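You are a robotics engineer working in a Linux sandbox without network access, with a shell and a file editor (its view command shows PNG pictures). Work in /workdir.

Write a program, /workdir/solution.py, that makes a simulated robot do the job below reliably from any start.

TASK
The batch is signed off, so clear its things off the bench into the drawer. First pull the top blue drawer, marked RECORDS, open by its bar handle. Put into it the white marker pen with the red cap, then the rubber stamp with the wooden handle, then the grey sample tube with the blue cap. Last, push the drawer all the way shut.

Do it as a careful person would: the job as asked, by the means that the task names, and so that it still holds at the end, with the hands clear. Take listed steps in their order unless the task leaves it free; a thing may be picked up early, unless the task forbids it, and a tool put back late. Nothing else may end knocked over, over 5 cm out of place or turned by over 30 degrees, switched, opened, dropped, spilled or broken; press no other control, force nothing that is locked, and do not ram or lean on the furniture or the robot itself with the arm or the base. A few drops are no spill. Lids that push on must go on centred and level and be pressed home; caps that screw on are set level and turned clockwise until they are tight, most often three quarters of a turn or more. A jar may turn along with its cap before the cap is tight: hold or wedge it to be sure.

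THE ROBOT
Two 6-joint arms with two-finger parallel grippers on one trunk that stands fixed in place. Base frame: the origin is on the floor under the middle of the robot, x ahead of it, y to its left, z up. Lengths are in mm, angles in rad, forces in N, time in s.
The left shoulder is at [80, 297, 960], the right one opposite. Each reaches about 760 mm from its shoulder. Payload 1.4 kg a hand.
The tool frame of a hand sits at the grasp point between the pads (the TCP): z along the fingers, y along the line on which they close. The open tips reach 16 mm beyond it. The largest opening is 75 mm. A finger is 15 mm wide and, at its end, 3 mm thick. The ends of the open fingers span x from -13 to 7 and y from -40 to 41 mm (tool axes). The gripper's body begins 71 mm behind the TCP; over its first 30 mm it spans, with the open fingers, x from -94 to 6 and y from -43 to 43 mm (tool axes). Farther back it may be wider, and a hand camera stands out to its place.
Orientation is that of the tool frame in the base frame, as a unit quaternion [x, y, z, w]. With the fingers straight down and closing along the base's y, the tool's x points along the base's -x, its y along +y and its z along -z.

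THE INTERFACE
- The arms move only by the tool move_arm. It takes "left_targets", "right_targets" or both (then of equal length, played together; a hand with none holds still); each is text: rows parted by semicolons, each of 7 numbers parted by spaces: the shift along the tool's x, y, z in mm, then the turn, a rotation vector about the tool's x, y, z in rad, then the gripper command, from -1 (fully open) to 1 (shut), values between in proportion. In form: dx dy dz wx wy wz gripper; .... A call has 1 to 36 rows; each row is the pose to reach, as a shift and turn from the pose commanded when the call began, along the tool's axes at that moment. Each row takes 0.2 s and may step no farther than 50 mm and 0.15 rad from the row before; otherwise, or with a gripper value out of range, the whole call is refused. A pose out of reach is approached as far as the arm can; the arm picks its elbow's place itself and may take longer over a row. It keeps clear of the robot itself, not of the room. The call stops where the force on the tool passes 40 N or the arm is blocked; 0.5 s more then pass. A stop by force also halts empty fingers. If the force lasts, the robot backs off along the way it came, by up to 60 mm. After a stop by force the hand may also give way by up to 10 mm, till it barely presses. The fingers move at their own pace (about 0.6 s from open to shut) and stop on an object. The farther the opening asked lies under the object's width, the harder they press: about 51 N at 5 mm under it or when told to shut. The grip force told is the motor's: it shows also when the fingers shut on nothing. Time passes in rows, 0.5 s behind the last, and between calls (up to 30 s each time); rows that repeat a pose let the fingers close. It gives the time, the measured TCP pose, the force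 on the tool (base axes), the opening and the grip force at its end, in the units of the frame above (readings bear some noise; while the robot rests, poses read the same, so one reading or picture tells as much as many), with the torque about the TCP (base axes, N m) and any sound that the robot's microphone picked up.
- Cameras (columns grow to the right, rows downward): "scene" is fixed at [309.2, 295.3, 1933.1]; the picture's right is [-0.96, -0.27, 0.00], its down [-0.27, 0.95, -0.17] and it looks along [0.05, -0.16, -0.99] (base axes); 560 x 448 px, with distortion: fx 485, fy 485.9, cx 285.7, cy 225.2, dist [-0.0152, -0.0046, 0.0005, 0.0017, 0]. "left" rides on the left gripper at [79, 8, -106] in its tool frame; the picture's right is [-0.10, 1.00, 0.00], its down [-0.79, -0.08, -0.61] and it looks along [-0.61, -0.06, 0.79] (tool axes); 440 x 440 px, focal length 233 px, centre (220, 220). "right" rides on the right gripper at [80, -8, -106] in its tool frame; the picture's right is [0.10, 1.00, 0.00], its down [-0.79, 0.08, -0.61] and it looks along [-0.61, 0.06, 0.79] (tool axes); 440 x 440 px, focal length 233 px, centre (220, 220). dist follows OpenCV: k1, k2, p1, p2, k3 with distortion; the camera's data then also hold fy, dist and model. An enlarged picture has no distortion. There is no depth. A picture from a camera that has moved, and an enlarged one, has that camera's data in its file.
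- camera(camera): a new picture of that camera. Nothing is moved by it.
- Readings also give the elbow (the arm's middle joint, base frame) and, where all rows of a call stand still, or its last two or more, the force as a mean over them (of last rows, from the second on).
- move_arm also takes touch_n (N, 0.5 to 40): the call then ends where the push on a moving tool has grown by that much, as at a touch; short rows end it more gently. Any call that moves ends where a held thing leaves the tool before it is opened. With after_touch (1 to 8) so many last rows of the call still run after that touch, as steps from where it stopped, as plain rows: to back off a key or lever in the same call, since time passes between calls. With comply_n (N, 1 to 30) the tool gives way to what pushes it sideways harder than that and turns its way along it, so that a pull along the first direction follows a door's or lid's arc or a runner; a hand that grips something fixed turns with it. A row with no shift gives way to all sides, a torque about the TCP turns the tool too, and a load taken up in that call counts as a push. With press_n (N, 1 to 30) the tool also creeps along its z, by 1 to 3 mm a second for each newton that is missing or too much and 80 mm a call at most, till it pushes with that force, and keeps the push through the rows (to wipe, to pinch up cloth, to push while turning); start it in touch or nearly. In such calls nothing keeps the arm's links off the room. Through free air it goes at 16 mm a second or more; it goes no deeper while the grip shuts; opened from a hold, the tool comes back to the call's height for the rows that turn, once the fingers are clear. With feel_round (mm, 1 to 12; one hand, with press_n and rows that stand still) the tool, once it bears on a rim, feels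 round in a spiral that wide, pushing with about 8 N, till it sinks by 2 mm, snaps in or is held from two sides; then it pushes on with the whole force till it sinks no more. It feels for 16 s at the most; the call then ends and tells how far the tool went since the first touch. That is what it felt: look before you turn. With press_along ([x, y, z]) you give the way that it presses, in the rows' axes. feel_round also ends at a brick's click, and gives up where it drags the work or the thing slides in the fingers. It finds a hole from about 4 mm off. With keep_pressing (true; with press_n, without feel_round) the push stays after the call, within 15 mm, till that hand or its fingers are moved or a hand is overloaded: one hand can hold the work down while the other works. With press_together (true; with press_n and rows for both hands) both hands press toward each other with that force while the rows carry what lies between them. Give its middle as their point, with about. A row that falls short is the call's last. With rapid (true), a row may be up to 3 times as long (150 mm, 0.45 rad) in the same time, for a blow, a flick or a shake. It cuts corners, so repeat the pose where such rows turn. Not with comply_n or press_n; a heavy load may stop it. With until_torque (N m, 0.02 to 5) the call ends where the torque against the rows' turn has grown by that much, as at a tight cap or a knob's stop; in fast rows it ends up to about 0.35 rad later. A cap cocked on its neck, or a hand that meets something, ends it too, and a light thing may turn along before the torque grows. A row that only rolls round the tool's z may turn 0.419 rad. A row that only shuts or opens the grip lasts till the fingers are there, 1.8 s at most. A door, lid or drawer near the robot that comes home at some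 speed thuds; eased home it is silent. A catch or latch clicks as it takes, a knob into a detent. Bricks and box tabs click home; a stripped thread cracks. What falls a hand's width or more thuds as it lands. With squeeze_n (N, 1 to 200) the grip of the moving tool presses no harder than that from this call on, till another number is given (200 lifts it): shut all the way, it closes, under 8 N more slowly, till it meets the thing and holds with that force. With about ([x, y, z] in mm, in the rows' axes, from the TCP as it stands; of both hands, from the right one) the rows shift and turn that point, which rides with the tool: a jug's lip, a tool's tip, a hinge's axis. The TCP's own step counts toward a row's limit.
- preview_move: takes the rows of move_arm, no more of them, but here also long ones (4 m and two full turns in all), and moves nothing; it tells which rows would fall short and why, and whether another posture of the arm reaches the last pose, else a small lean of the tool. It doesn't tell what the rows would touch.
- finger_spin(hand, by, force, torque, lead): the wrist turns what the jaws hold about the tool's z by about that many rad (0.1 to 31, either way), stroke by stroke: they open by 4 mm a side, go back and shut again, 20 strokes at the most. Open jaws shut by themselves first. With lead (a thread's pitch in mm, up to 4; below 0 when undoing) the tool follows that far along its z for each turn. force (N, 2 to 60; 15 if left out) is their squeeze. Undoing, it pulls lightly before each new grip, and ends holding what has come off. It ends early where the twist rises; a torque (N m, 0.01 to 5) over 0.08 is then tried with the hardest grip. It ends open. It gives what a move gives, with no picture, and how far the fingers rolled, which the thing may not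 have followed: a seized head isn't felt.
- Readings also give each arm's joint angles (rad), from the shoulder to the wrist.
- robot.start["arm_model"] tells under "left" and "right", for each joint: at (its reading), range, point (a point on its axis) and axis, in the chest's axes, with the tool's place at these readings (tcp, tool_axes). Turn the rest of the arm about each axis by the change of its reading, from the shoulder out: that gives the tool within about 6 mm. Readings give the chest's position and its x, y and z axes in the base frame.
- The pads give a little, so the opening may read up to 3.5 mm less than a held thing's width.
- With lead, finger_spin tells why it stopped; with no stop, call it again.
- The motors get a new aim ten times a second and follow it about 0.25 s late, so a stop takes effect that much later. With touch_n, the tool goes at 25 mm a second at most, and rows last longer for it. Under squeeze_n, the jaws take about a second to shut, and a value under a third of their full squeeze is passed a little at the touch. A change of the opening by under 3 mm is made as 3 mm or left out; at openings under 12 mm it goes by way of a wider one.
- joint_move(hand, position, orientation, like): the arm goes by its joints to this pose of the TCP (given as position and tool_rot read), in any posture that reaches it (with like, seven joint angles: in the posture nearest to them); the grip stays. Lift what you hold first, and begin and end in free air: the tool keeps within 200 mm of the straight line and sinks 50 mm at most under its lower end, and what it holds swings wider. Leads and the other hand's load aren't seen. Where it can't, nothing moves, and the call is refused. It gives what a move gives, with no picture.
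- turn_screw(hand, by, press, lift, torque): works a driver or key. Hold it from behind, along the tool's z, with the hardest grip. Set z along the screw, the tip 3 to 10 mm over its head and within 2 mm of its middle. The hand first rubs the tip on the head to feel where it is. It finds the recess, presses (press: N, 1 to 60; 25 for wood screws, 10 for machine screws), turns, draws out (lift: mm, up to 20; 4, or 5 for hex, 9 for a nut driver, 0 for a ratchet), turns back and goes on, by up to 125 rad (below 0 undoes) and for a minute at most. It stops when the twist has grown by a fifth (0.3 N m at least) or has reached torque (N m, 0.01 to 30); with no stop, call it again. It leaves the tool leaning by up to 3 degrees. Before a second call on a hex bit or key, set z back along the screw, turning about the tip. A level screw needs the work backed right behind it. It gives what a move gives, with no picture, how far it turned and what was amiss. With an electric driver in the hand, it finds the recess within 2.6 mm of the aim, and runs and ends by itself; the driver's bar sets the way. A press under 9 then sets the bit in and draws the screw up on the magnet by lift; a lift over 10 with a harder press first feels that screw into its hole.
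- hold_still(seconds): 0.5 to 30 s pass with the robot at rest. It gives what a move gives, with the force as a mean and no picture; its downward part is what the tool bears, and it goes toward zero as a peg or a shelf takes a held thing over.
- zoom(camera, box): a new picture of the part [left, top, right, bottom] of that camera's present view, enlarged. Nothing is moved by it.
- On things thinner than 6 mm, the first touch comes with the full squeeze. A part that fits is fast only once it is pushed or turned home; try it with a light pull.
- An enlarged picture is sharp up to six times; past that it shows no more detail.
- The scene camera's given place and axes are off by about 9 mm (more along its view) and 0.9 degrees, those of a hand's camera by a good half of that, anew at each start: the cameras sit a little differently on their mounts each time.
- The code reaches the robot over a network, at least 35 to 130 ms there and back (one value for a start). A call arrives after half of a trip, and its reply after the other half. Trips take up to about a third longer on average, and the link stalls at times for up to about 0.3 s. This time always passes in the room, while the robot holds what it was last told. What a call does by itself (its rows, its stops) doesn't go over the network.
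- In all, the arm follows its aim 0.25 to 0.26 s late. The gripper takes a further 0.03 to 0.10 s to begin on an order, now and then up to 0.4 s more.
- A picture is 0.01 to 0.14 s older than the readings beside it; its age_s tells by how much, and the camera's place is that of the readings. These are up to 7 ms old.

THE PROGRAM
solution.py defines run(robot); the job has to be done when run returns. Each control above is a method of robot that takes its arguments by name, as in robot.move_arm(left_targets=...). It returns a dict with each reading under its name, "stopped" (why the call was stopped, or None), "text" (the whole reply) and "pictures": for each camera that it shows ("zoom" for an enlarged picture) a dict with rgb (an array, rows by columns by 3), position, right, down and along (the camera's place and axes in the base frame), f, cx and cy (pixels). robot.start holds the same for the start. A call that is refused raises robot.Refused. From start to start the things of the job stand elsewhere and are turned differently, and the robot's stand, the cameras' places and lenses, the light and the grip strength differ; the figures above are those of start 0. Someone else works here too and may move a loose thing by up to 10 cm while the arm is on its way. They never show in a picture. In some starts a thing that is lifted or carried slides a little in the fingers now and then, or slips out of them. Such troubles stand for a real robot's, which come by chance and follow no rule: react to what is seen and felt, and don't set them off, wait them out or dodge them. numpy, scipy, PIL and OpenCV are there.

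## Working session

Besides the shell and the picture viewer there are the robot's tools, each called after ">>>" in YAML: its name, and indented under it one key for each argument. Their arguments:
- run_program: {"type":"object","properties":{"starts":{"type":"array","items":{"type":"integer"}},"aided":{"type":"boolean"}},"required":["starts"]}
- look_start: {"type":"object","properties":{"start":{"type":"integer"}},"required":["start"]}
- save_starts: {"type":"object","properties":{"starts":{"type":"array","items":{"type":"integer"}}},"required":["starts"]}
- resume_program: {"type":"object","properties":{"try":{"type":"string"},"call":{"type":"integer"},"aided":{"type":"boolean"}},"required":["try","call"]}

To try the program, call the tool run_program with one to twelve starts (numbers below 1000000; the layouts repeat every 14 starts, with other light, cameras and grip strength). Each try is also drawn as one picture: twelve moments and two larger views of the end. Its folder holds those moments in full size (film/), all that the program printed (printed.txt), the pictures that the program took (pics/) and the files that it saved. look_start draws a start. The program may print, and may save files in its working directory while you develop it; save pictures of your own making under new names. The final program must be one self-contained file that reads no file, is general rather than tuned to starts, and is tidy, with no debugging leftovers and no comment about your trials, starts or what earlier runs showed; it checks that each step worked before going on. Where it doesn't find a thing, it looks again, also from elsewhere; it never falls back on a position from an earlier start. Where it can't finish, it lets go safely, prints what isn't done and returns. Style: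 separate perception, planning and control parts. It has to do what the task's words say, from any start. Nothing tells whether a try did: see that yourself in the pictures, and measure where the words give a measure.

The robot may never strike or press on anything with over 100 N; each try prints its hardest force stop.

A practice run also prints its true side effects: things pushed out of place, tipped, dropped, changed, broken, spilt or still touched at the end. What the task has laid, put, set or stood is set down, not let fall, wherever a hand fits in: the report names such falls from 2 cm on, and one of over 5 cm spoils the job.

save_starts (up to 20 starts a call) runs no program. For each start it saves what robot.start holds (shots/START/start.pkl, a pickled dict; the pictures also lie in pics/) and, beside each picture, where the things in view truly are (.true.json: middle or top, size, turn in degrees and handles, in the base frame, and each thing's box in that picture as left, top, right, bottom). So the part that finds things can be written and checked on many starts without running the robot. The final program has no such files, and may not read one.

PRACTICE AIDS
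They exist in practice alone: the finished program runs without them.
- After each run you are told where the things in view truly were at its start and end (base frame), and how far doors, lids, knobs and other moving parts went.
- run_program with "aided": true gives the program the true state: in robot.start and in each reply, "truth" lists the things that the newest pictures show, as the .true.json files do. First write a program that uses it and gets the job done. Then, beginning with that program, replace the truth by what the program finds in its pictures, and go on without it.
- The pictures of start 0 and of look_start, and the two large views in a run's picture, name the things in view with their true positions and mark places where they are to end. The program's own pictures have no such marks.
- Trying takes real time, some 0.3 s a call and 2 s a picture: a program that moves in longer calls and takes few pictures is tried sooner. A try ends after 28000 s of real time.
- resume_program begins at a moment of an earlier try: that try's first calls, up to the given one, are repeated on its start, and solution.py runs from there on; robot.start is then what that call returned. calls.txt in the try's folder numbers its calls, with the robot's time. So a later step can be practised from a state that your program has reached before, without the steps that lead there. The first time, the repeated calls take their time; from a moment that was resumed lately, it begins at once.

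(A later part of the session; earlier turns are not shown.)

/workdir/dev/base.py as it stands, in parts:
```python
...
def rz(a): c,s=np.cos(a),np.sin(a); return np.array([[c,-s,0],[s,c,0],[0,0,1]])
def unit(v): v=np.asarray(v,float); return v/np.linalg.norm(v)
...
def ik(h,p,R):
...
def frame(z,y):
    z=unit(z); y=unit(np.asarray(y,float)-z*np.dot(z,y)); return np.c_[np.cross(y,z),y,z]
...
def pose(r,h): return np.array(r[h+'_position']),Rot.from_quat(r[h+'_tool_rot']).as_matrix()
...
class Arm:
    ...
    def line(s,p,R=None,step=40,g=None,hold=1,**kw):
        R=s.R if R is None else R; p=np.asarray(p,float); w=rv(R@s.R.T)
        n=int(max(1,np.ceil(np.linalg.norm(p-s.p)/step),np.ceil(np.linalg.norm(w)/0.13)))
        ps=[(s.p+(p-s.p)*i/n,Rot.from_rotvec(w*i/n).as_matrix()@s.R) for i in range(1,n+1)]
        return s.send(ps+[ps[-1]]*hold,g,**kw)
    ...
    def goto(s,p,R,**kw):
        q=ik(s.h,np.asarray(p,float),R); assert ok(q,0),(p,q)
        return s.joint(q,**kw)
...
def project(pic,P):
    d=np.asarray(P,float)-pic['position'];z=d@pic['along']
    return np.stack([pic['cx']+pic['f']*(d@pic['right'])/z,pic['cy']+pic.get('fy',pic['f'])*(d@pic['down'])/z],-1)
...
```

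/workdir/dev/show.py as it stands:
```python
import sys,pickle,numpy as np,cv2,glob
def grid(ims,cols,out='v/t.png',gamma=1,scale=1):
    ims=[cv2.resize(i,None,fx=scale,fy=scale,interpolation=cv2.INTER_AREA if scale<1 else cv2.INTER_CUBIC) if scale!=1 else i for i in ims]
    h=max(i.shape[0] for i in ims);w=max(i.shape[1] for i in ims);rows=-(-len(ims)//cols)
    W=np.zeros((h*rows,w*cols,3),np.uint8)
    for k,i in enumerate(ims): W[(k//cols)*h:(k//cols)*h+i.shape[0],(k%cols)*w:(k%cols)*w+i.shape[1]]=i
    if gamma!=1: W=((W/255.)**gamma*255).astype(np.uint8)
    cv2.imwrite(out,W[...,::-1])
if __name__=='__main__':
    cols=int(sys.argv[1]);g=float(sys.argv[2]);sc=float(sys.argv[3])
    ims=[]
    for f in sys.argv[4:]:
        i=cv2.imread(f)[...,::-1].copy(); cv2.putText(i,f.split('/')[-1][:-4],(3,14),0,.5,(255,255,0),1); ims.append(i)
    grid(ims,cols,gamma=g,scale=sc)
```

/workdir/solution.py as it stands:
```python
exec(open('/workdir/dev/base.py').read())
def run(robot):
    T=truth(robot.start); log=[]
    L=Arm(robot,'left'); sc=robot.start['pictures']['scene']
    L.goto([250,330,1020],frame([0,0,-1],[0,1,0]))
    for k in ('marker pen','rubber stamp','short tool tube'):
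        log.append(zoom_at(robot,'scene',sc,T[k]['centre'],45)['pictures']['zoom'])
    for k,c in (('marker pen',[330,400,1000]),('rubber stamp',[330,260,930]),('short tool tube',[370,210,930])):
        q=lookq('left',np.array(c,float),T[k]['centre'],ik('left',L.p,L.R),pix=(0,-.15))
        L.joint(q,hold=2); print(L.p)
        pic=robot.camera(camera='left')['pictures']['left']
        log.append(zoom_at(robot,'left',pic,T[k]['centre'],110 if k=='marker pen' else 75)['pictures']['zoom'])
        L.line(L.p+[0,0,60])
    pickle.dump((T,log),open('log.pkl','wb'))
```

>>> save_starts:
  starts: [14,15,16,17,18,19,20,21,22,23,24,25,26,27,28,29,30,31,32,33]

```text
shots/14: start.pkl, pics/000_scene.true.json, pics/000_right.true.json, pics/000_left.true.json
shots/15: start.pkl, pics/000_scene.true.json, pics/000_right.true.json, pics/000_left.true.json
shots/16: start.pkl, pics/000_scene.true.json, pics/000_right.true.json, pics/000_left.true.json
shots/17: start.pkl, pics/000_scene.true.json, pics/000_right.true.json, pics/000_left.true.json
shots/18: start.pkl, pics/000_scene.true.json, pics/000_right.true.json, pics/000_left.true.json
shots/19: start.pkl, pics/000_scene.true.json, pics/000_right.true.json, pics/000_left.true.json
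shots/20: start.pkl, pics/000_scene.true.json, pics/000_right.true.json, pics/000_left.true.json
shots/21: start.pkl, pics/000_scene.true.json, pics/000_right.true.json, pics/000_left.true.json
shots/22: start.pkl, pics/000_scene.true.json, pics/000_right.true.json, pics/000_left.true.json
shots/23: start.pkl, pics/000_scene.true.json, pics/000_right.true.json, pics/000_left.true.json
shots/24: start.pkl, pics/000_scene.true.json, pics/000_right.true.json, pics/000_left.true.json
shots/25: start.pkl, pics/000_scene.true.json, pics/000_right.true.json, pics/000_left.true.json
shots/26: start.pkl, pics/000_scene.true.json, pics/000_right.true.json, pics/000_left.true.json
shots/27: start.pkl, pics/000_scene.true.json, pics/000_right.true.json, pics/000_left.true.json
shots/28: start.pkl, pics/000_scene.true.json, pics/000_right.true.json, pics/000_left.true.json
shots/29: start.pkl, pics/000_scene.true.json, pics/000_right.true.json, pics/000_left.true.json
shots/30: start.pkl, pics/000_scene.true.json, pics/000_right.true.json, pics/000_left.true.json
shots/31: start.pkl, pics/000_scene.true.json, pics/000_right.true.json, pics/000_left.true.json
shots/32: start.pkl, pics/000_scene.true.json, pics/000_right.true.json, pics/000_left.true.json
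shots/33: start.pkl, pics/000_scene.true.json, pics/000_right.true.json, pics/000_left.true.json
```

```bash
cd /workdir; sed -i "s/\[330,400,1000\]/[310,380,1080]/; s/\[330,260,930\]/[265,250,975]/; s/\[370,210,930\]/[295,170,975]/; s/110 if k=='marker pen' else 75/80 if k=='marker pen' else 55/" solution.py; grep -n "for k,c" solution.py
```

```text
8:    for k,c in (('marker pen',[310,380,1080]),('rubber stamp',[265,250,975]),('short tool tube',[295,170,975])):
```

>>> run_program:
  starts: [2]
  aided: true

```text
start 2: the program ran to its end; ended at 13 s after 16 calls; force stops 0; side effects: none; picture: runs/009_start2/film.png
truly, at the start (base frame, mm): top right drawer middle [761.0, 188.0, 702.0], slid to 0.0 (shut 0.0, open 400.0); marker pen middle [372.0, 485.0, 859.0], turned 174.0 degrees; rubber stamp middle [476.0, 353.0, 889.0], turned 142.0 degrees; short tool tube middle [523.0, 269.0, 897.0], turned 48.0 degrees; tube cap middle [523.0, 269.0, 940.0], turned 48.0 degrees; pulse key middle [616.0, 510.0, 909.0], slid to -0.0 (shut 0.0, open 4.0)
truly, at the end (base frame, mm): top right drawer middle [761.0, 188.0, 702.0], slid to 0.0 (shut 0.0, open 400.0); marker pen middle [372.0, 485.0, 859.0], turned 174.0 degrees; rubber stamp middle [476.0, 353.0, 889.0], turned 142.0 degrees; short tool tube middle [523.0, 269.0, 897.0], turned 48.0 degrees; tube cap middle [523.0, 269.0, 940.0], turned 48.0 degrees; pulse key middle [616.0, 510.0, 909.0], slid to -0.0 (shut 0.0, open 4.0); bath key middle [832.0, 330.0, 919.0], slid to -0.0 (shut 0.0, open 4.0)
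truly, parts that move: top right drawer slides from 0 (shut) to 400 (open) mm: 0 at the start, 0 to 0 on the way, 0 at the end; pulse key slides from 0 (shut) to 4 (open) mm: -0 at the start, -0 to -0 on the way, -0 at the end; bath key slides from 0 (shut) to 4 (open) mm: -0 at the start, -0 to -0 on the way, -0 at the end
lookq res [-0.  0. -0.  0. -0.  0.  1.] [-0.467  0.43   1.335  1.436  1.673  0.458]
[354.174 445.856 973.151]
STOP None ['row 1 (row 1: joint 4 at its end (1 is at the shoulder); short by 6.0 mm and 0.0 rad)']
lookq res [ 0.  0. -0.  0. -0. -0.  0.] [0.519 0.311 2.05  0.669 2.72  0.   ]
[385.286 288.879 933.529]
lookq res [ 0.  0.  0.  0. -0. -0.  0.] [0.727 0.773 1.647 1.141 3.007 0.112]
[415.74  203.449 930.213]
```

```bash
cd /workdir; d=$(ls -d runs/*_start2 | tail -1); python3 dev/show.py 3 0.8 1 $d/pics/*zoom.png
```

```text
(no output)
```

View /workdir/v/t.png

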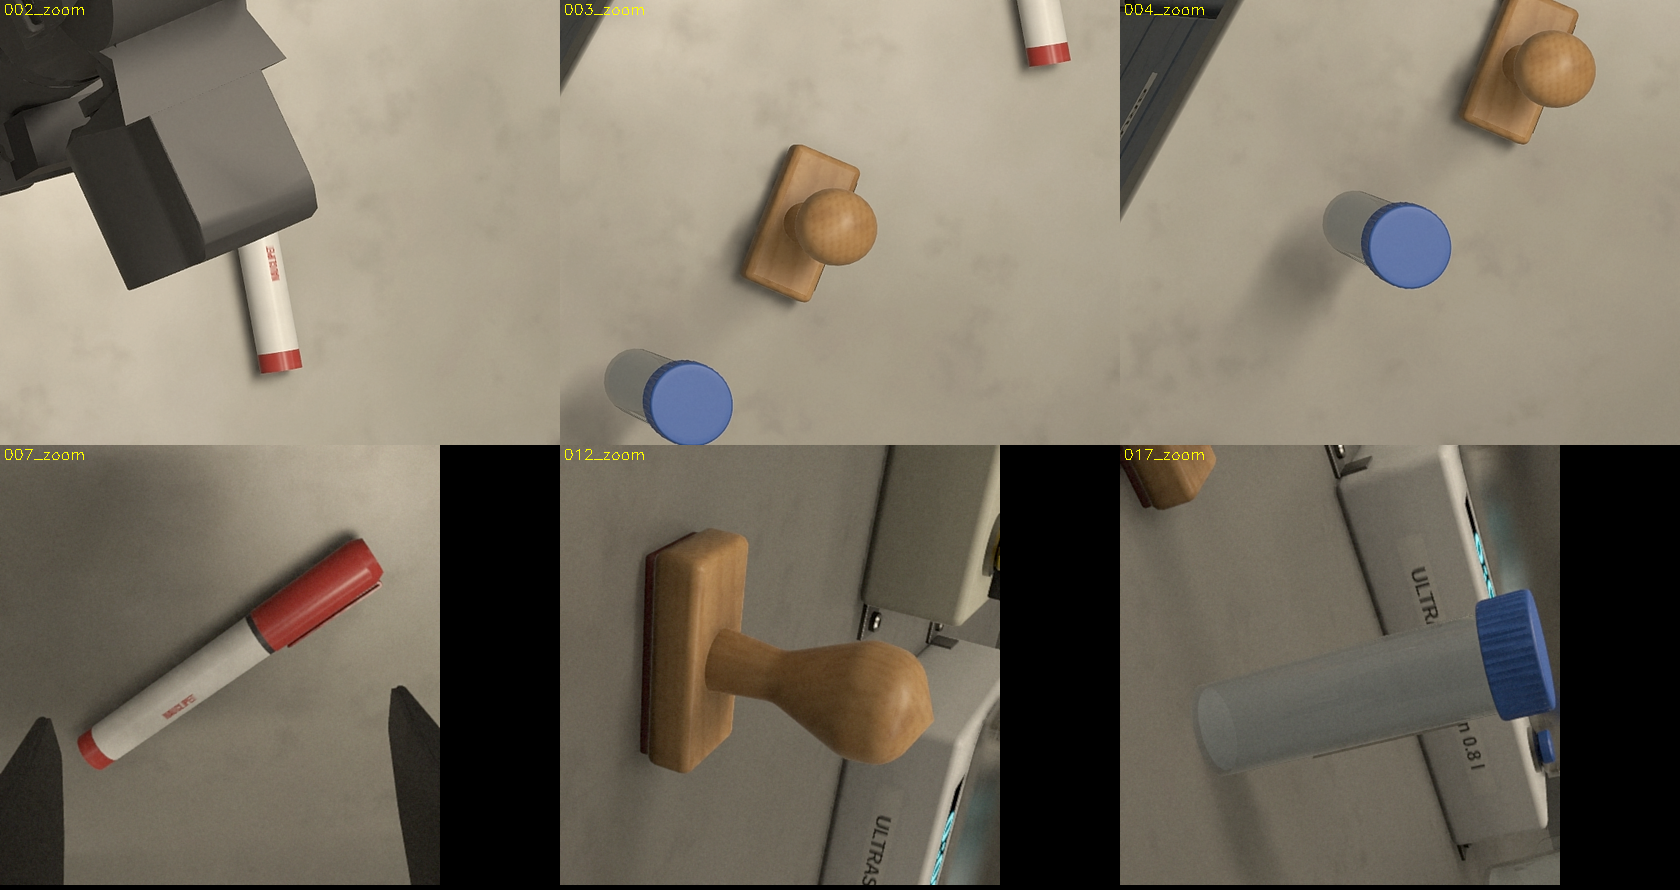

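```bash
cd /workdir; cat > dev/col.py <<'E'
import pickle,json,numpy as np,cv2
import matplotlib; matplotlib.use('Agg')
E
python3 dev/col.py 2>&1 | tail -1; cat > dev/col.py <<'E'
import pickle,json,numpy as np,cv2,sys
sys.path.insert(0,'dev'); from show import grid
np.set_printoptions(precision=2,suppress=True,linewidth=170)
ims=[]
for s in range(34):
    d=pickle.load(open(f'shots/{s}/start.pkl','rb')); im=d['pictures']['scene']['rgb']; f=np.log(cv2.GaussianBlur(im.astype(np.float32),(0,0),.6)+6)
    a=f[...,0]-f[...,1];b=f[...,2]-f[...,1]; br=f[...,1]>np.percentile(f[...,1],70)
    a0,b0=np.median(a[br]),np.median(b[br]);a-=a0;b-=b0
    T={t['name']:t for t in json.load(open(f'shots/{s}/pics/000_scene.true.json'))['things']}
    out=[]
    for k,sc in (('marker pen',a),('rubber stamp',a-b),('tube cap',b-a)):
        if k not in T or 'box' not in T[k]: out.append('none'); continue
        l,t,r,bo=T[k]['box'];S=sc[t:bo+1,l:r+1];m=S>.75*S.max()
        out.append(np.array([np.median(x[t:bo+1,l:r+1][m]) for x in(a,b,np.exp(f[...,1])-6)]))
    print(s,np.array([a0,b0]),np.percentile(im[...,1],[50,90]),*out)
    if s>=14 and s<26: ims.append(im)
grid(ims,4,scale=.7)
E
python3 dev/col.py
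```

```text
ModuleNotFoundError: No module named 'matplotlib'
0 [ 0.04 -0.07] [ 80. 154.] [ 0.87 -0.02 57.87] [  0.27  -0.34 101.13] [-0.33  0.57 97.16]
1 [ 0.01 -0.13] [ 83. 168.] [ 0.86 -0.05 49.52] [  0.26  -0.34 110.63] [ -0.18   0.44 128.  ]
2 [ 0.07 -0.14] [ 83. 165.] [ 0.98 -0.06 43.7 ] [ 0.27 -0.37 95.56] [ -0.26   0.52 101.59]
3 [ 0.07 -0.11] [ 89. 156.] [ 0.89 -0.02 56.25] [  0.26  -0.37 119.14] [ -0.29   0.53 109.12]
4 [ 0.07 -0.12] [ 82. 144.] [ 0.98 -0.04 47.08] [  0.27  -0.37 100.97] [-0.31  0.56 98.41]
5 [ 0.01 -0.08] [ 84. 136.] [ 1.02 -0.03 34.46] [ 0.33 -0.49 46.3 ] [-0.38  0.59 95.61]
6 [ 0.09 -0.11] [ 81. 132.] [ 0.9  -0.03 45.14] [ 0.29 -0.39 74.61] [-0.24  0.5  65.34]
7 [ 0.03 -0.07] [ 70. 135.] [ 0.9  -0.02 48.35] [ 0.28 -0.36 89.32] [ -0.24   0.49 101.02]
8 [-0.01 -0.05] [ 88. 135.] [ 0.86 -0.01 57.67] [ 0.33 -0.45 43.14] [-0.36  0.6  36.17]
9 [ 0.08 -0.16] [ 77. 135.] [ 0.97 -0.06 45.96] [ 0.33 -0.47 58.45] [-0.42  0.65 35.  ]
10 [ 0.04 -0.14] [ 80. 116.] [ 0.85  0.   44.04] [ 0.32 -0.45 61.03] [-0.3   0.53 98.56]
11 [-0.1  -0.02] [ 98. 159.] [ 0.84 -0.01 68.9 ] [  0.28  -0.39 112.14] [ -0.39   0.59 115.95]
12 [ 0.03 -0.06] [ 82. 131.] [ 0.89 -0.02 50.28] [ 0.29 -0.38 92.66] [ -0.27   0.52 105.86]
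13 [ 0.03 -0.06] [103. 164.] [ 0.82 -0.   61.51] [  0.26  -0.36 118.67] [ -0.23   0.47 117.28]
14 [ 0.05 -0.1 ] [ 87. 187.] [ 0.92 -0.03 54.64] [  0.26  -0.38 112.83] [ -0.25   0.49 119.25]
15 [-0.02 -0.02] [ 92. 149.] [ 0.87  0.   48.71] [  0.26  -0.33 108.98] [ -0.25   0.48 106.59]
16 [ 0.03 -0.14] [ 88. 155.] [ 0.95 -0.05 48.27] [ 0.29 -0.42 70.82] [ -0.28   0.53 110.03]
17 [ 0.04 -0.06] [ 92. 160.] [ 0.85 -0.01 63.98] [  0.26  -0.36 127.12] [ -0.34   0.56 105.99]
18 [ 0.03 -0.14] [ 78. 143.] [ 0.99 -0.04 46.56] [ 0.28 -0.37 95.24] [-0.34  0.58 92.81]
19 [-0.03 -0.05] [ 82. 140.] [ 1.02 -0.01 29.82] [ 0.3  -0.43 43.69] [-0.55  0.69 30.95]
20 [ 0.03 -0.06] [ 76. 130.] [ 0.94 -0.03 37.61] [ 0.34 -0.48 44.41] [-0.41  0.64 33.11]
21 [ 0.03 -0.1 ] [ 75. 130.] [ 0.87 -0.01 47.99] [ 0.27 -0.37 88.09] [-0.27  0.53 91.6 ]
22 [-0.01  0.01] [101. 169.] [ 0.8   0.01 65.67] [  0.25  -0.32 119.13] [ -0.25   0.48 115.79]
23 [ 0.01 -0.1 ] [ 86. 169.] [ 0.87 -0.01 61.16] [ 0.29 -0.4  78.27] [ -0.3    0.52 127.45]
24 [ 0.06 -0.15] [ 84. 126.] [ 0.95 -0.01 44.97] [ 0.32 -0.43 64.44] [ -0.32   0.56 106.48]
25 [ 0.05 -0.09] [ 79. 133.] [ 0.85 -0.02 54.  ] [ 0.29 -0.39 81.45] [-0.32  0.57 94.86]
26 [ 0.04 -0.06] [ 86. 135.] [ 0.88 -0.01 59.51] [ 0.3  -0.41 65.81] [ -0.31   0.55 105.92]
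27 [ 0.07 -0.11] [104. 165.] [ 0.8  -0.01 68.85] [ 0.29 -0.41 70.44] [-0.29  0.54 50.77]
28 [ 0.06 -0.12] [ 82. 137.] [ 0.83 -0.03 40.93] [ 0.31 -0.43 66.68] [-0.34  0.57 97.72]
29 [ 0.03 -0.1 ] [ 81. 139.] [ 0.97 -0.02 48.15] [ 0.28 -0.38 98.08] [-0.37  0.6  89.61]
30 [ 0.02 -0.05] [ 78. 168.] [ 0.93 -0.02 50.34] [ 0.28 -0.38 90.46] [ -0.2    0.44 115.23]
31 [ 0.02 -0.06] [ 79. 153.] [ 0.93 -0.02 47.57] [ 0.29 -0.41 74.89] [-0.34  0.57 96.72]
32 [-0.   -0.02] [ 85. 139.] [ 0.86  0.   53.55] [  0.26  -0.33 104.46] [ -0.28   0.53 101.11]
33 [ 0.02 -0.11] [ 93. 164.] [ 0.87 -0.02 65.53] [  0.26  -0.37 119.21] [ -0.33   0.54 115.35]
```

View /workdir/v/t.png

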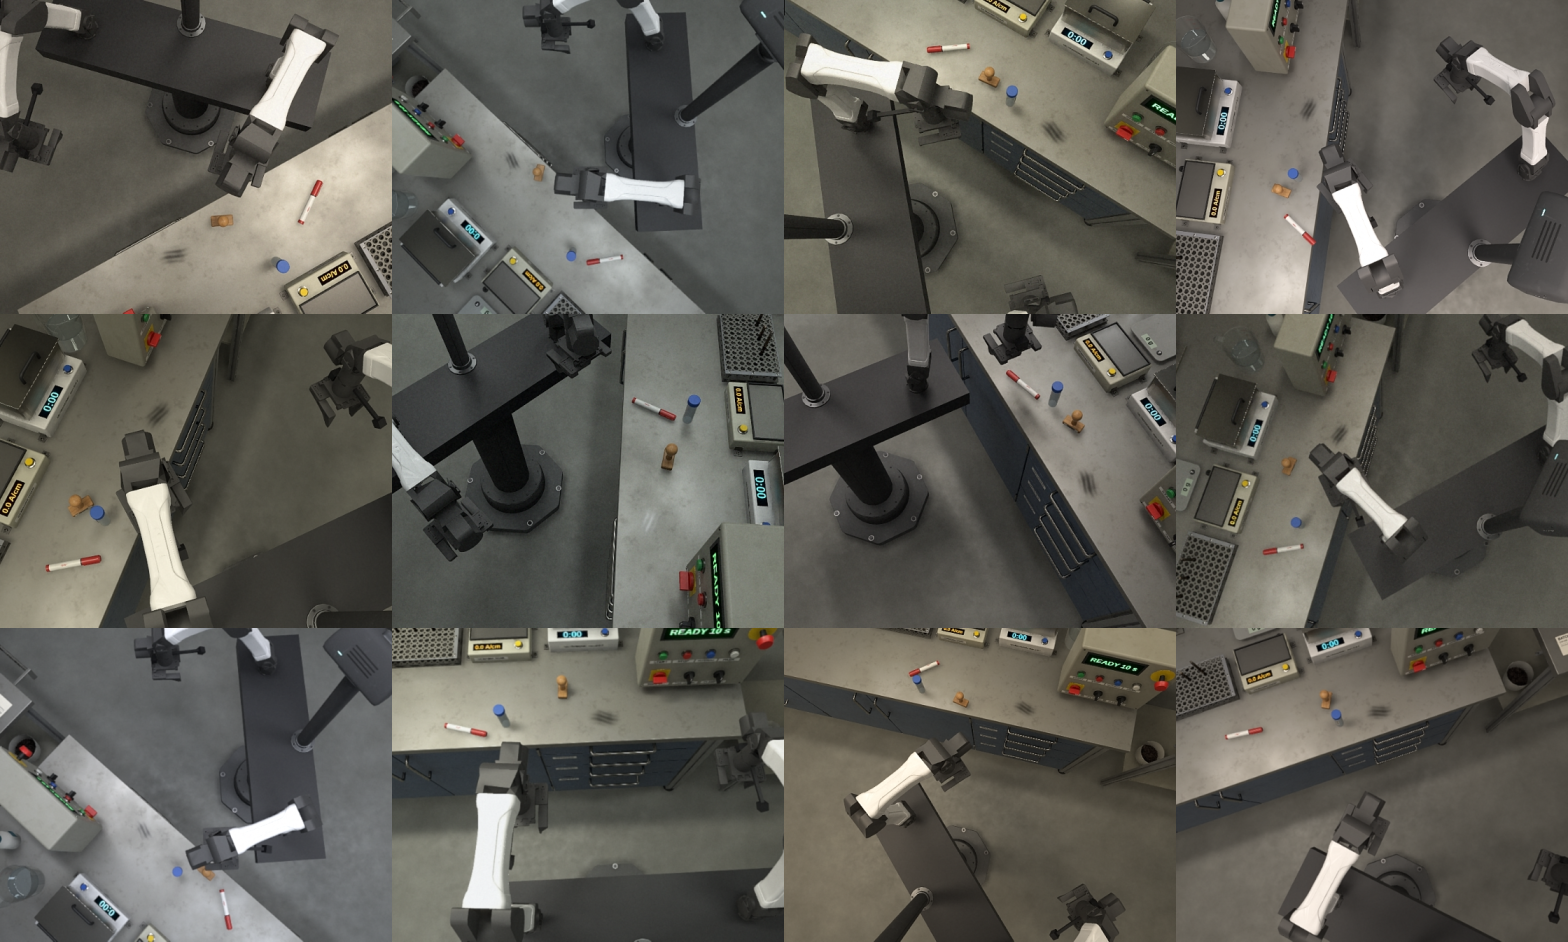

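```bash
cd /workdir; cat > dev/sil.py <<'E'
exec(open('/workdir/dev/base.py').read())
import cv2,sys; sys.path.insert(0,'/workdir/dev'); from show import grid
def chroma(rgb,blur=.8):
    f=np.log(cv2.GaussianBlur(rgb.astype(np.float32),(0,0),blur)+6)
    a=f[...,0]-f[...,1];b=f[...,2]-f[...,1]
    m=(f[...,1]>np.percentile(f[...,1],50))&(abs(a)<.2)&(abs(b+.07)<.22)
    return a-np.median(a[m]),b-np.median(b[m]),np.exp(f[...,1])-6
def masks(rgb):
    a,b,g=chroma(rgb)
    return dict(red=(a>.36)&(b>-.45*a),wood=(a-b>.33)&(a>.1)&(-b>.55*a)&(-b<2.4*a),blue=(b-a>.42)&(b>.25))
def lathe(prof,n=28):
    t=np.arange(n)*2*np.pi/n; k=(1+1/np.cos(np.pi/n))/2
    return np.concatenate([np.c_[r*k*np.cos(t),r*k*np.sin(t),np.full(n,z)] for z,r in prof])
def block(hx,hy,z0,z1,r):
    s=np.array([[np.cos(e)*np.cos(t),np.cos(e)*np.sin(t),np.sin(e)] for e in(0,.78,1.57) for t in(0,.78,1.57)])*r
    return np.concatenate([(s+[hx-r,hy-r,(z1-z0)/2-r])*[i,j,k]+[0,0,(z0+z1)/2] for i in(1,-1) for j in(1,-1) for k in(1,-1)])
def sd(uv,pts):
    h=uv[cv2.convexHull(uv.astype(np.float32),returnPoints=False)[:,0]];e=np.roll(h,-1,0)-h;n=np.c_[e[:,1],-e[:,0]];n/=np.linalg.norm(n,axis=1)[:,None]+1e-12
    return (pts@n.T-(h*n).sum(1)).max(1)
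def resid(pic,parts,p,R,pts): return np.min([sd(project(pic,P@R.T+p),pts) for P in parts],0)+.5
def outline(mask,uv,rad,minarea=12):
    n,lab,st,cen=cv2.connectedComponentsWithStats(mask.astype(np.uint8));out=[]
    for i in range(1,n):
        if st[i,4]>minarea and np.linalg.norm(cen[i]-uv)<rad:
            c=max(cv2.findContours((lab==i).astype(np.uint8),cv2.RETR_EXTERNAL,cv2.CHAIN_APPROX_NONE)[0],key=len)[:,0].astype(float)
            H,W=mask.shape;out.append(c[(c[:,0]>1)&(c[:,0]<W-2)&(c[:,1]>1)&(c[:,1]<H-2)])
    return np.concatenate(out) if out else np.zeros((0,2))
def draw(im,pic,parts,p,R,c=(0,255,0)):
    for P in parts: cv2.polylines(im,[(cv2.convexHull(project(pic,P@R.T+p).astype(np.float32))*16).astype(np.int32)],True,c,1,cv2.LINE_AA,4)
def stamp(x): return [block(31,16,x[0],x[1],x[2]),lathe([(x[1],x[3]),(x[4],x[5])]),lathe([(x[4],x[5]),(x[6],x[7]),(x[8],x[9]),(x[10],x[11]),(x[12],x[13]),(78,.5)])]
def cap(x): return [lathe([(83,x[0]),(97-x[1],x[0]),(97,x[0]-x[1])])]
def marker(x):
    ax=lambda P:P[:,[2,0,1]]+[0,0,9]
    return [ax(lathe([(x[0],x[1]),(67.5-x[2],x[3]),(67.5,x[3]-x[4])])),ax(lathe([(-67.5,x[5]-.7),(-66.5,x[5]),(x[6],x[5])]))]
E
cat > dev/fit1.py <<'E'
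exec(open('/workdir/dev/sil.py').read())
T,log=pickle.load(open('runs/009_start2/log.pkl','rb'))
ims=[]
for name,col,mk,x0,views in (('rubber stamp','wood',stamp,[4,18,2.5,8,36,6,54,13,61,15,67,14.7,73,11.5],(1,4)),('short tool tube','blue',cap,[16.2,1],(2,5)),('marker pen','red',marker,[18,9,2,8.7,1.5,8,-60],(3,))):
    c=np.array(T[name]['centre']);c[2]=850;R=rz(np.radians(T[name]['yaw']));x0=np.array(x0,float);k=len(x0)
    pts=[];ps=[]
    for v in views:
        pic=log[v];M=masks(pic['rgb'])[col]
        if col!='red':
            n,lab,st,cen=cv2.connectedComponentsWithStats(M.astype(np.uint8));i=1+np.argmax(st[1:,4]-10*np.linalg.norm(cen[1:]-220,axis=1));o=outline(M,cen[i],1)
        else: o=outline(M,[220,220],300,100)
        pts.append(o);uv=project(pic,np.concatenate(mk(x0))@R.T+c);d=((o.max(0)+o.min(0))-(uv.max(0)+uv.min(0)))/2
        ps.append(np.r_[(pic['right']*d[0]+pic['down']*d[1])*np.dot(c-pic['position'],pic['along'])/pic['f'],0,0,0])
    def f(x): return np.concatenate([np.r_[resid(log[v],mk(x[:k]),c+x[k+6*i:k+6*i+3],Rot.from_rotvec(x[k+6*i+3:k+6*i+6]/100).as_matrix()@R,pts[i]),x[k+6*i+3:k+6*i+6]*.2,x[k+6*i:k+6*i+3]*.02] for i,v in enumerate(views)]+[(x[:k]-x0)*.3])
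    r=least_squares(f,np.r_[x0,np.concatenate(ps)],loss='soft_l1');print(name,r.x[:k].round(1),r.x[k:].round(1),np.median(abs(r.fun)))
    for i,v in enumerate(views):
        im=log[v]['rgb'].copy();draw(im,log[v],mk(r.x[:k]),c+r.x[k+6*i:k+6*i+3],Rot.from_rotvec(r.x[k+6*i+3:k+6*i+6]/100).as_matrix()@R)
        for u in pts[i].astype(int): im[u[1],u[0]]=(255,0,255)
        if v>2: ims.append(im)
grid(ims,3)
E
python3 dev/fit1.py
```

```text
rubber stamp [ 4.8 18.5  5.   8.5 36.5  6.6 54.4 13.4 59.5 15.2 67.8 14.5 72.  11.8] [ -3.9 -13.4  13.1  -1.2   0.7   0.6   0.3  -1.3   2.6   3.1   0.9  -3.5] 0.3852463318808077
short tool tube [16.9 -0.4] [  7.2  -1.9 -35.8   0.9  -1.2  -2.2  18.9   0.3   1.1   2.8   2.8   1.9] 0.2556649759877132
marker pen [ 18.1   9.9   3.5  10.    2.2   8.4 -64. ] [-0.8  0.2 -1.7  3.8 -9.4 -6.9] 0.39445000363895133
```

View /workdir/v/t.png

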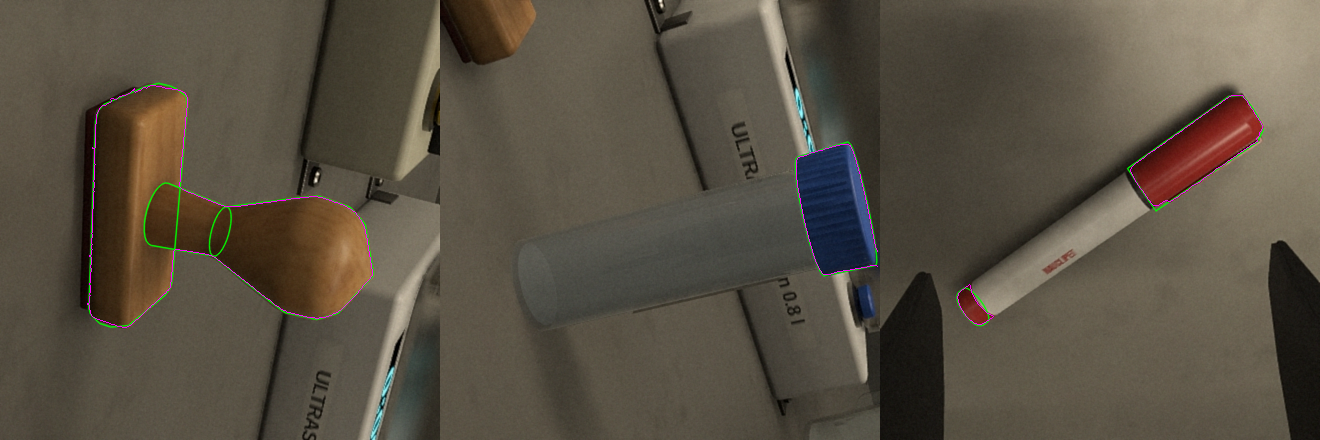

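```bash
cd /workdir; cat >> dev/sil.py <<'E'
def cracks(M):
    y,x=np.nonzero(M[:,1:]!=M[:,:-1]);y2,x2=np.nonzero(M[1:]!=M[:-1]);return np.r_[np.c_[x+.5,y],np.c_[x2,y2+.5]]
def adj(pic,x):
    D=Rot.from_rotvec(x[:3]).as_matrix(); o=dict(pic); o['position']=pic['position']+x[3:6]
    for k in('right','down','along'): o[k]=D@pic[k]
    return o
E
cat > dev/pnp.py <<'E'
exec(open('/workdir/dev/sil.py').read())
ST=stamp([4.8,18.5,4,8.5,36.5,6.6,54.4,13.4,59.5,15.2,67.8,14.5,72,11.8]);CP=cap([16.3,.5]);MK=marker([18,9.4,3,9.4,2,8.3,-61.5])
out={}
for s in (0,2,4):
    T,log=pickle.load(open(f'runs/007_start{s}/log.pkl','rb'));out[s]=[]
    for r,pic in log:
        pic=dict(pic);pic['cx']-=.5;pic['cy']-=.5
        M=masks(pic['rgb']);obj=[];cen=[]
        for name,col,parts in (('rubber stamp','wood',ST),('short tool tube','blue',CP),('marker pen','red',MK[:1]),('marker pen','red',MK[1:])):
            c=np.array(T[name]['centre']);c[2]=850;R=rz(np.radians(T[name]['yaw']));W=[P@R.T+c for P in parts]
            uv=project(pic,np.concatenate(W));m=(uv.max(0)+uv.min(0))/2;area=cv2.contourArea(cv2.convexHull(uv.astype(np.float32)))
            n,lab,st,ce=cv2.connectedComponentsWithStats(M[col].astype(np.uint8))
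            cand=[i for i in range(1,n) if .4*area<st[i,4]<1.6*area and np.linalg.norm(ce[i]-m)<40 and st[i,0]>0 and st[i,1]>0 and st[i,0]+st[i,2]<440]
            if not cand: continue
            i=min(cand,key=lambda i:np.linalg.norm(ce[i]-m));obj.append((W,cracks(lab==i)));cen.append((np.concatenate(W),st[i,:2]+st[i,2:4]/2-.5))
        if len(obj)<4: continue
        def f0(x):
            A=adj(pic,x*[.01,.01,.01,1,1,1]);return np.r_[np.concatenate([(project(A,W).max(0)+project(A,W).min(0))/2-m for W,m in cen]),x*.05]
        x=least_squares(f0,np.zeros(6)).x
        def f(x):
            A=adj(pic,x*[.01,.01,.01,1,1,1]);return np.concatenate([np.min([sd(project(A,P),pts) for P in W],0) for W,pts in obj])
        o=least_squares(f,x,loss='soft_l1',f_scale=.5);x=o.x
        if np.median(abs(o.fun))>.7: continue
        p,R=pose(r,'left');dt=x[3:]+(Rot.from_rotvec(x[:3]*.01).as_matrix()-np.eye(3))@(p-pic['position'])
        out[s].append((q6(r,'left'),p,R,pic['position'],x[:3]*.01,x[3:]))
        if len(out[s])<9: print(s,q6(r,'left').round(1),'rot',np.degrees(x[:3]*.01).round(1),'cam',x[3:].round(0),'tcp',dt.round(0),round(np.median(abs(o.fun)),2))
pickle.dump(out,open('dev/pnp.pkl','wb'))
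for s,D in out.items():
    def f(x):
        res=[]
        for q,p,R,c,w,d in D:
            p1,R1=fk('left',q+x[:6]*.01);p0,R0_=fk('left',q);cl=R0_.T@(c-p0)
            res+=[*(rv(R1@Rot.from_rotvec(x[9:12]*.01).as_matrix()@R0_.T)-w)*200,*(p1+R1@(cl+x[6:9])-c-d)]
        return np.r_[res,x[:6]*.1,x[6:9]*.2,x[9:]*2]
    o=least_squares(f,np.zeros(12),loss='soft_l1',f_scale=2);e=o.fun[:-12].reshape(-1,6)
    print(s,len(D),'joint offs deg',np.degrees(o.x[:6]*.01).round(1),'mount',o.x[6:].round(1),'rms rot deg',np.degrees(e[:,:3].std(0)/200).round(2),'pos',e[:,3:].std(0).round(1))
E
python3 dev/pnp.py
```

```text
0 [0.2 0.2 1.2 1.4 1.9 0.9] rot [-2.4 -3.7 -2.1] cam [-19.   2.   8.] tcp [-13.  -4.  11.] 0.51
0 [-0.5 -0.2  1.6  1.2  1.3 -1.8] rot [ 1.6 -3.1 -2.2] cam [-1.  8. 24.] tcp [ 0.  8. 25.] 0.34
0 [0.5 0.1 1.3 1.3 2.2 1.7] rot [-2.7 -2.7 -2.3] cam [-24. -10.  15.] tcp [-18. -15.  14.] 0.65
0 [ 0.  -0.1  1.5  1.2  1.9 -1.6] rot [-1.4 -1.3 -2. ] cam [ 6.  4. 18.] tcp [ 7. -0. 21.] 0.41
0 [-0.4  0.   1.3  1.4  1.4 -1.7] rot [ 0.7 -3.7 -2.1] cam [-2.  8. 18.] tcp [ 2.  7. 20.] 0.39
0 [ 0.1  0.   1.3  1.4  1.9 -1.7] rot [-2.  -1.3 -1.8] cam [ 6.  4. 16.] tcp [ 7. -1. 18.] 0.46
0 [-0.2  0.4  1.   1.4  1.7 -1.8] rot [-0.  -5.6 -1.2] cam [-16.   2.  15.] tcp [-6.  2. 17.] 0.44
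0 [-0.7  0.2  1.3  1.4  1.   1.8] rot [ 2.2 -3.9 -1.4] cam [-17.  -3.  16.] tcp [-7.  2. 17.] 0.38
2 [ 0.1 -0.1  1.4  1.4  1.9  0.9] rot [ 0.6 -2.4  0.7] cam [ -5. -10.  -6.] tcp [-4. -8. -1.] 0.28
2 [0.2 0.2 1.2 1.4 1.9 0.9] rot [ 0.4 -2.5  0.7] cam [-5. -8. -7.] tcp [-4. -7. -3.] 0.36
2 [-0.5 -0.2  1.6  1.2  1.3 -1.8] rot [ 2.1 -2.  -0.3] cam [-3. -3. 10.] tcp [-0. -0.  9.] 0.42
2 [0.5 0.1 1.3 1.3 2.2 1.7] rot [-0.2 -2.9  0.1] cam [-11. -12.  -4.] tcp [-10. -12.  -1.] 0.34
2 [-0.6 -0.1  1.7  1.1  1.3  0.3] rot [ 2.2 -1.9  0.5] cam [-6. -6. -3.] tcp [-5. -3.  3.] 0.36
2 [-0.4  0.   1.3  1.4  1.4 -1.7] rot [ 1.3 -3.  -0.2] cam [-8. -1.  4.] tcp [-3.  1.  5.] 0.39
2 [-0.2  0.4  1.   1.5  1.7 -1.8] rot [ 1.2 -4.4  0.1] cam [-18.  -3.   3.] tcp [-9. -0.  4.] 0.37
2 [-0.6  0.1  1.4  1.4  1.1  0.4] rot [ 2.  -1.3  0.1] cam [-5. -5. -1.] tcp [-4. -2.  3.] 0.31
4 [-0.6 -0.2  1.9  1.1  1.5 -1.6] rot [-1.4 -4.4  4.4] cam [-21.   2.  -1.] tcp [-10.   6.   7.] 0.31
4 [-0.7 -0.1  1.3  1.4  1.4 -1.1] rot [-1.4 -3.4  4.2] cam [-12.   3.   2.] tcp [-6. 10.  9.] 0.33
4 [ 0.2  0.1  1.6  1.4  2.2 -0.6] rot [-1.8 -5.7  5. ] cam [-17. -11.  -8.] tcp [-6. -8. -1.] 0.4
4 [ 0.1 -0.   1.6  0.9  2.1  1.8] rot [-3.3 -5.9  3.2] cam [ 2.  4. 24.] tcp [-1.  3. 20.] 0.39
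4 [ 0.  -0.1  1.5  1.2  1.9 -1.6] rot [-3.3 -4.5  4.3] cam [-20.   2.   2.] tcp [-8.  0.  9.] 0.32
4 [-0.6 -0.1  1.7  1.1  1.3  0.3] rot [-1.7 -2.5  3.7] cam [ 2.  5. 12.] tcp [ 1. 10. 15.] 0.45
4 [-0.7 -0.   1.5  1.3  1.2  0.6] rot [-2.1 -2.8  3.5] cam [-0. 12. 16.] tcp [-1. 15. 18.] 0.44
4 [-0.7  0.   1.5  1.3  1.2 -0.2] rot [-1.4 -2.2  4. ] cam [-1.  5.  7.] tcp [-0. 12. 11.] 0.43
0 8 joint offs deg [-0.6 -2.   2.2 -3.8 -2.1 -1.9] mount [  6.4   7.6 -13.2   1.3  -0.1  -0.1] rms rot deg [0.48 1.16 0.25] pos [8.1 2.6 3.8]
2 13 joint offs deg [ 0.6 -2.5  4.5 -4.6  0.6  0.3] mount [  1.7  -0.8 -10.7  -0.6   0.1  -0. ] rms rot deg [0.42 0.8  0.34] pos [5.  2.5 5.3]
4 8 joint offs deg [-2.5 -0.7  3.5 -6.  -2.2  3.2] mount [ -2.3  -4.6 -23.7  -0.3   1.1   0. ] rms rot deg [0.59 0.79 0.27] pos [2.4 2.2 2.2]
```

```bash
cd /workdir; cat >> dev/sil.py <<'E'
def projd(pic,P):
    d=np.asarray(P,float)-pic['position'];z=d@pic['along'];x=(d@pic['right'])/z;y=(d@pic['down'])/z
    if 'dist' in pic:
        k1,k2,p1,p2,k3=pic['dist'];r=x*x+y*y;k=1+r*(k1+r*(k2+r*k3));x,y=x*k+2*p1*x*y+p2*(r+2*x*x),y*k+p1*(r+2*y*y)+2*p2*x*y
    return np.stack([pic['cx']-.5+pic['f']*x,pic['cy']-.5+pic.get('fy',pic['f'])*y],-1)
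def load(s):
    d=pickle.load(open(f'/workdir/shots/{s}/start.pkl','rb'));T={}
    for c in ('left','right','scene'):
        for t in json.load(open(f'/workdir/shots/{s}/pics/000_{c}.true.json'))['things']: T[t['name']]=t
    return d,T
def calib(s):
    d,T=load(s);pic=d['pictures']['scene'];S=json.load(open(f'/workdir/shots/{s}/pics/000_scene.true.json'))['things']
    ob=[(t['centre'],(np.array(t['box'][:2])+t['box'][2:])/2-.5) for t in S if 'box' in t and ('key' in t['name'] or t['name'] in('tube cap','marker pen'))]
    r=least_squares(lambda x:np.r_[np.concatenate([projd(adj(pic,x),P)-u for P,u in ob]),x[:3]/.009,x[3:]/6],np.zeros(6),loss='soft_l1')
    return adj(pic,r.x),T
E
cat > dev/g.py <<'E'
exec(open('/workdir/dev/sil.py').read())
ims=[]
def plan(pic,o,ex,ey,xs,ys):
    X,Y=np.meshgrid(xs,ys);uv=projd(pic,o+X[...,None]*ex+Y[...,None]*ey).astype(np.float32)
    im=cv2.remap(pic['rgb'],uv[...,0],uv[...,1],cv2.INTER_CUBIC);im=((im/255.)**.7*255).astype(np.uint8)
    for i,x in enumerate(xs):
        if x%100==0: im[::3,i]=(0,255,255) if x else (255,0,0);cv2.putText(im,str(x//100),(i+2,10),0,.35,(255,255,0))
    for i,y in enumerate(ys):
        if y%100==0: im[i,::3]=(0,255,255) if y else (255,0,0);cv2.putText(im,str(y//100),(2,i-2),0,.35,(255,255,0))
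    return im
for s in (10,13):
    pic,T=calib(s);H=np.array(T['top right drawer']['handles'][0]);H[2]=850;n=-unit(T['top right drawer']['axis']);u=np.cross([0,0,1],n)
    ims.append(plan(pic,H,u,n,np.arange(1000,-900,-2.5).astype(float),np.arange(600,-400,-2.5)))
for s in (2,15):
    pic,T=calib(s);ims.append(plan(pic,np.array([0,0,893.]),np.array([0,1,0.]),np.array([1,0,0.]),np.arange(600,-600,-2),np.arange(400,-400,-2)))
grid(ims,2)
E
python3 dev/g.py
```

```text
(no output)
```

View /workdir/v/t.png

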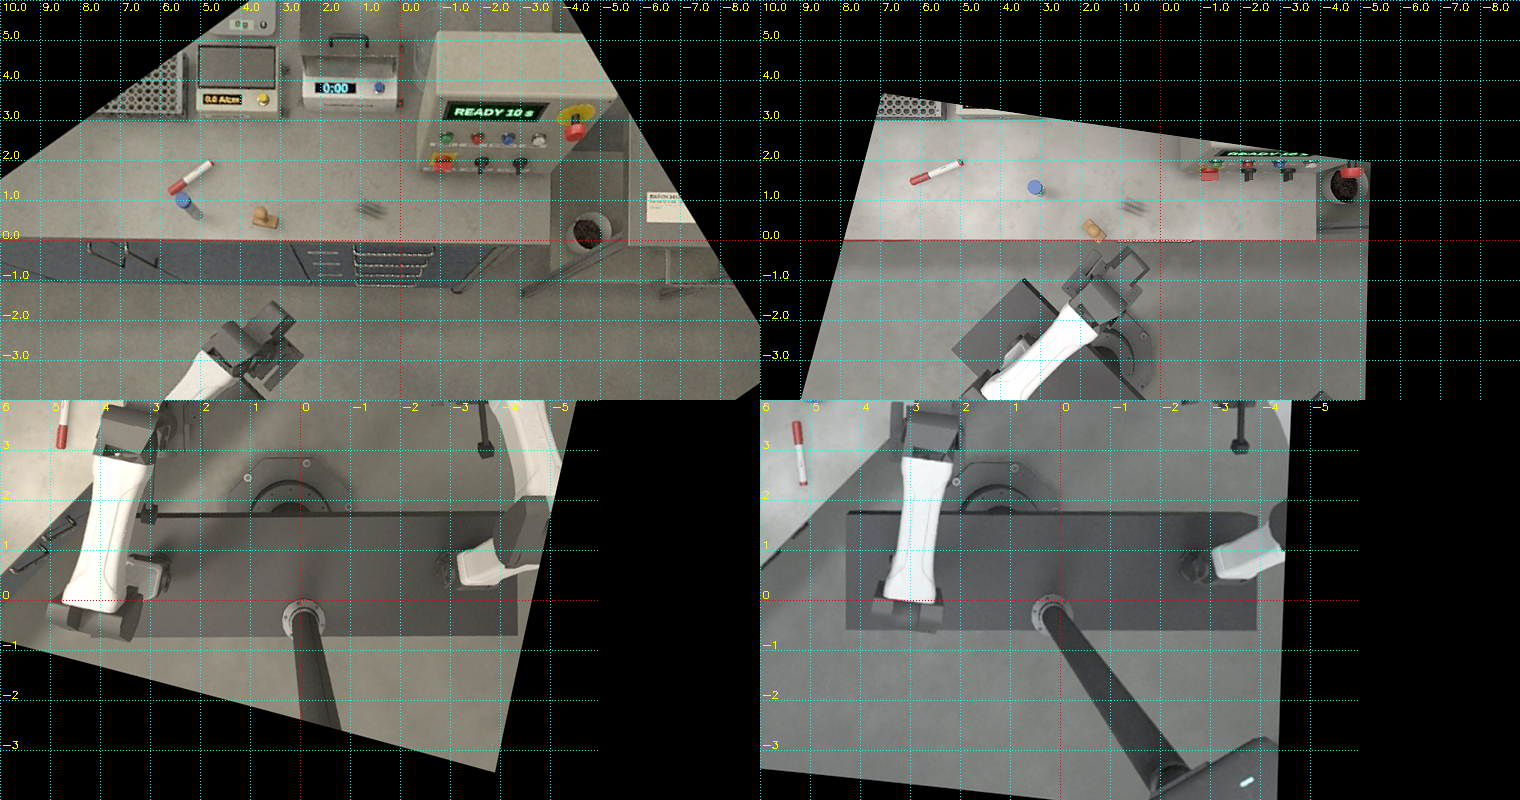

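```bash
cd /workdir
cat > solution.py <<'E'
exec(open('/workdir/dev/base.py').read())
def run(robot):
    L=Arm(robot,'left'); out=open('o.txt','w')
    def rep(tag):
        qc=ik('left',L.p,L.R);p,R=pose(L.r,'left');qr=ik('left',p,R)
        print(tag,'t',L.r['time_s'],'dq mrad',((qr-qc)*1000).round(0),'dp',(p-L.p).round(1),'z',p[2],'F',L.r['left_ft_force'],L.r.get('left_mean force'),L.r['stopped'],file=out)
    for P,R in (([390,360,960],frame([0,0,-1],[0,1,0])),([640,200,930],frame([.65,-.1,-.75],[.15,1,0]))):
        L.goto(np.add(P,[0,0,40]),R,hold=1);rep('goto')
        for d in ([0,0,-40],[0,0,-3],[0,0,3],[0,0,3],[0,0,3],[0,0,3],[0,0,3],[0,3,0],[0,3,0],[0,-3,0],[0,-3,0],[-3,0,0],[-3,0,0],[3,0,0],[3,0,0]):
            L.line(L.p+d,hold=0);rep(str(d))
        for tn in (3,6):
            L.line([P[0],P[1],900],g=0);rep('above')
            L.line([P[0],P[1],830],step=4,hold=0,touch_n=tn);rep('touch%d'%tn)
            for k in range(3): L.line(L.p-[0,0,4],hold=2);rep('  on')
        print(L.r['text'][-400:],file=out)
        L.line([P[0],P[1],1010])
    out.close()
E
```

```text
(no output)
```

>>> run_program:
  starts: [1]

```text
start 1: the program ran to its end; ended at 59 s after 54 calls; force stops 0; side effects: none; picture: runs/010_start1/film.png
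truly, at the start (base frame, mm): top right drawer middle [761.0, 188.0, 702.0], slid to 0.0 (shut 0.0, open 400.0); marker pen middle [291.0, 528.0, 859.0], turned 7.0 degrees; rubber stamp middle [525.0, 200.0, 889.0], turned 76.0 degrees; short tool tube middle [409.0, 494.0, 897.0], turned 16.0 degrees; tube cap middle [409.0, 494.0, 940.0], turned 16.0 degrees; pulse key middle [616.0, 510.0, 909.0], slid to -0.0 (shut 0.0, open 4.0)
truly, at the end (base frame, mm): top right drawer middle [761.0, 188.0, 702.0], slid to 0.0 (shut 0.0, open 400.0); marker pen middle [291.0, 528.0, 859.0], turned 7.0 degrees; rubber stamp middle [525.0, 200.0, 889.0], turned 76.0 degrees; short tool tube middle [409.0, 494.0, 897.0], turned 16.0 degrees; start key middle [793.0, 93.0, 1050.0], slid to -0.0 (shut 0.0, open 4.0); main switch middle [798.0, 84.0, 950.0], turned to 90.0 degrees (shut 0.0, open 90.0); bath key middle [832.0, 330.0, 919.0], slid to -0.0 (shut 0.0, open 4.0); stop key middle [839.0, 47.0, 1050.0], slid to -0.0 (shut 0.0, open 4.0); time dial middle [862.0, 20.0, 950.0], turned to 0.0 degrees (shut 0.0, open 120.0); bath lid middle [842.0, 439.0, 991.0], turned to -0.0 degrees (shut 0.0, open 105.0); reference key middle [885.0, 1.0, 1050.0], slid to -0.0 (shut 0.0, open 4.0); pulse key middle [616.0, 510.0, 909.0], slid to -0.0 (shut 0.0, open 4.0); tube cap middle [409.0, 494.0, 940.0], turned 16.0 degrees; clamp switch middle [925.0, -43.0, 950.0], turned to 0.0 degrees (shut 0.0, open 60.0); park key middle [931.0, -45.0, 1050.0], slid to -0.0 (shut 0.0, open 4.0); measuring jug middle [1046.0, 311.0, 922.0], turned 45.0 degrees
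truly, parts that move: top right drawer slides from 0 (shut) to 400 (open) mm: 0 at the start, 0 to 0 on the way, 0 at the end; pulse key slides from 0 (shut) to 4 (open) mm: -0 at the start, -0 to -0 on the way, -0 at the end; bath key slides from 0 (shut) to 4 (open) mm: -0 at the start, -0 to -0 on the way, -0 at the end; right cupboard door turns from 0 (shut) to 100 (open) degrees: 0 at the start, 0 to 0 on the way, 0 at the end; main switch turns from 0 (shut) to 90 (open) degrees: 90 at the start, 90 to 90 on the way, 90 at the end; start key slides from 0 (shut) to 4 (open) mm: -0 at the start, -0 to -0 on the way, -0 at the end; stop key slides from 0 (shut) to 4 (open) mm: -0 at the start, -0 to -0 on the way, -0 at the end; time dial turns from 0 (shut) to 120 (open) degrees: 0 at the start, 0 to 0 on the way, 0 at the end
STOP stopped in row 12 (left hand): the force on the tool changed by as much as was asked; the commanded pose now lies on the row's line, as far along as the tool got []
STOP stopped in row 3 (left hand): the force on the tool changed by as much as was asked; the commanded pose now lies on the row's line, as far along as the tool got []
STOP stopped in row 3 (left hand): the force on the tool changed by as much as was asked; the commanded pose now lies on the row's line, as far along as the tool got []
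STOP stopped in row 13 (left hand): the force on the tool changed by as much as was asked; the commanded pose now lies on the row's line, as far along as the tool got []
```

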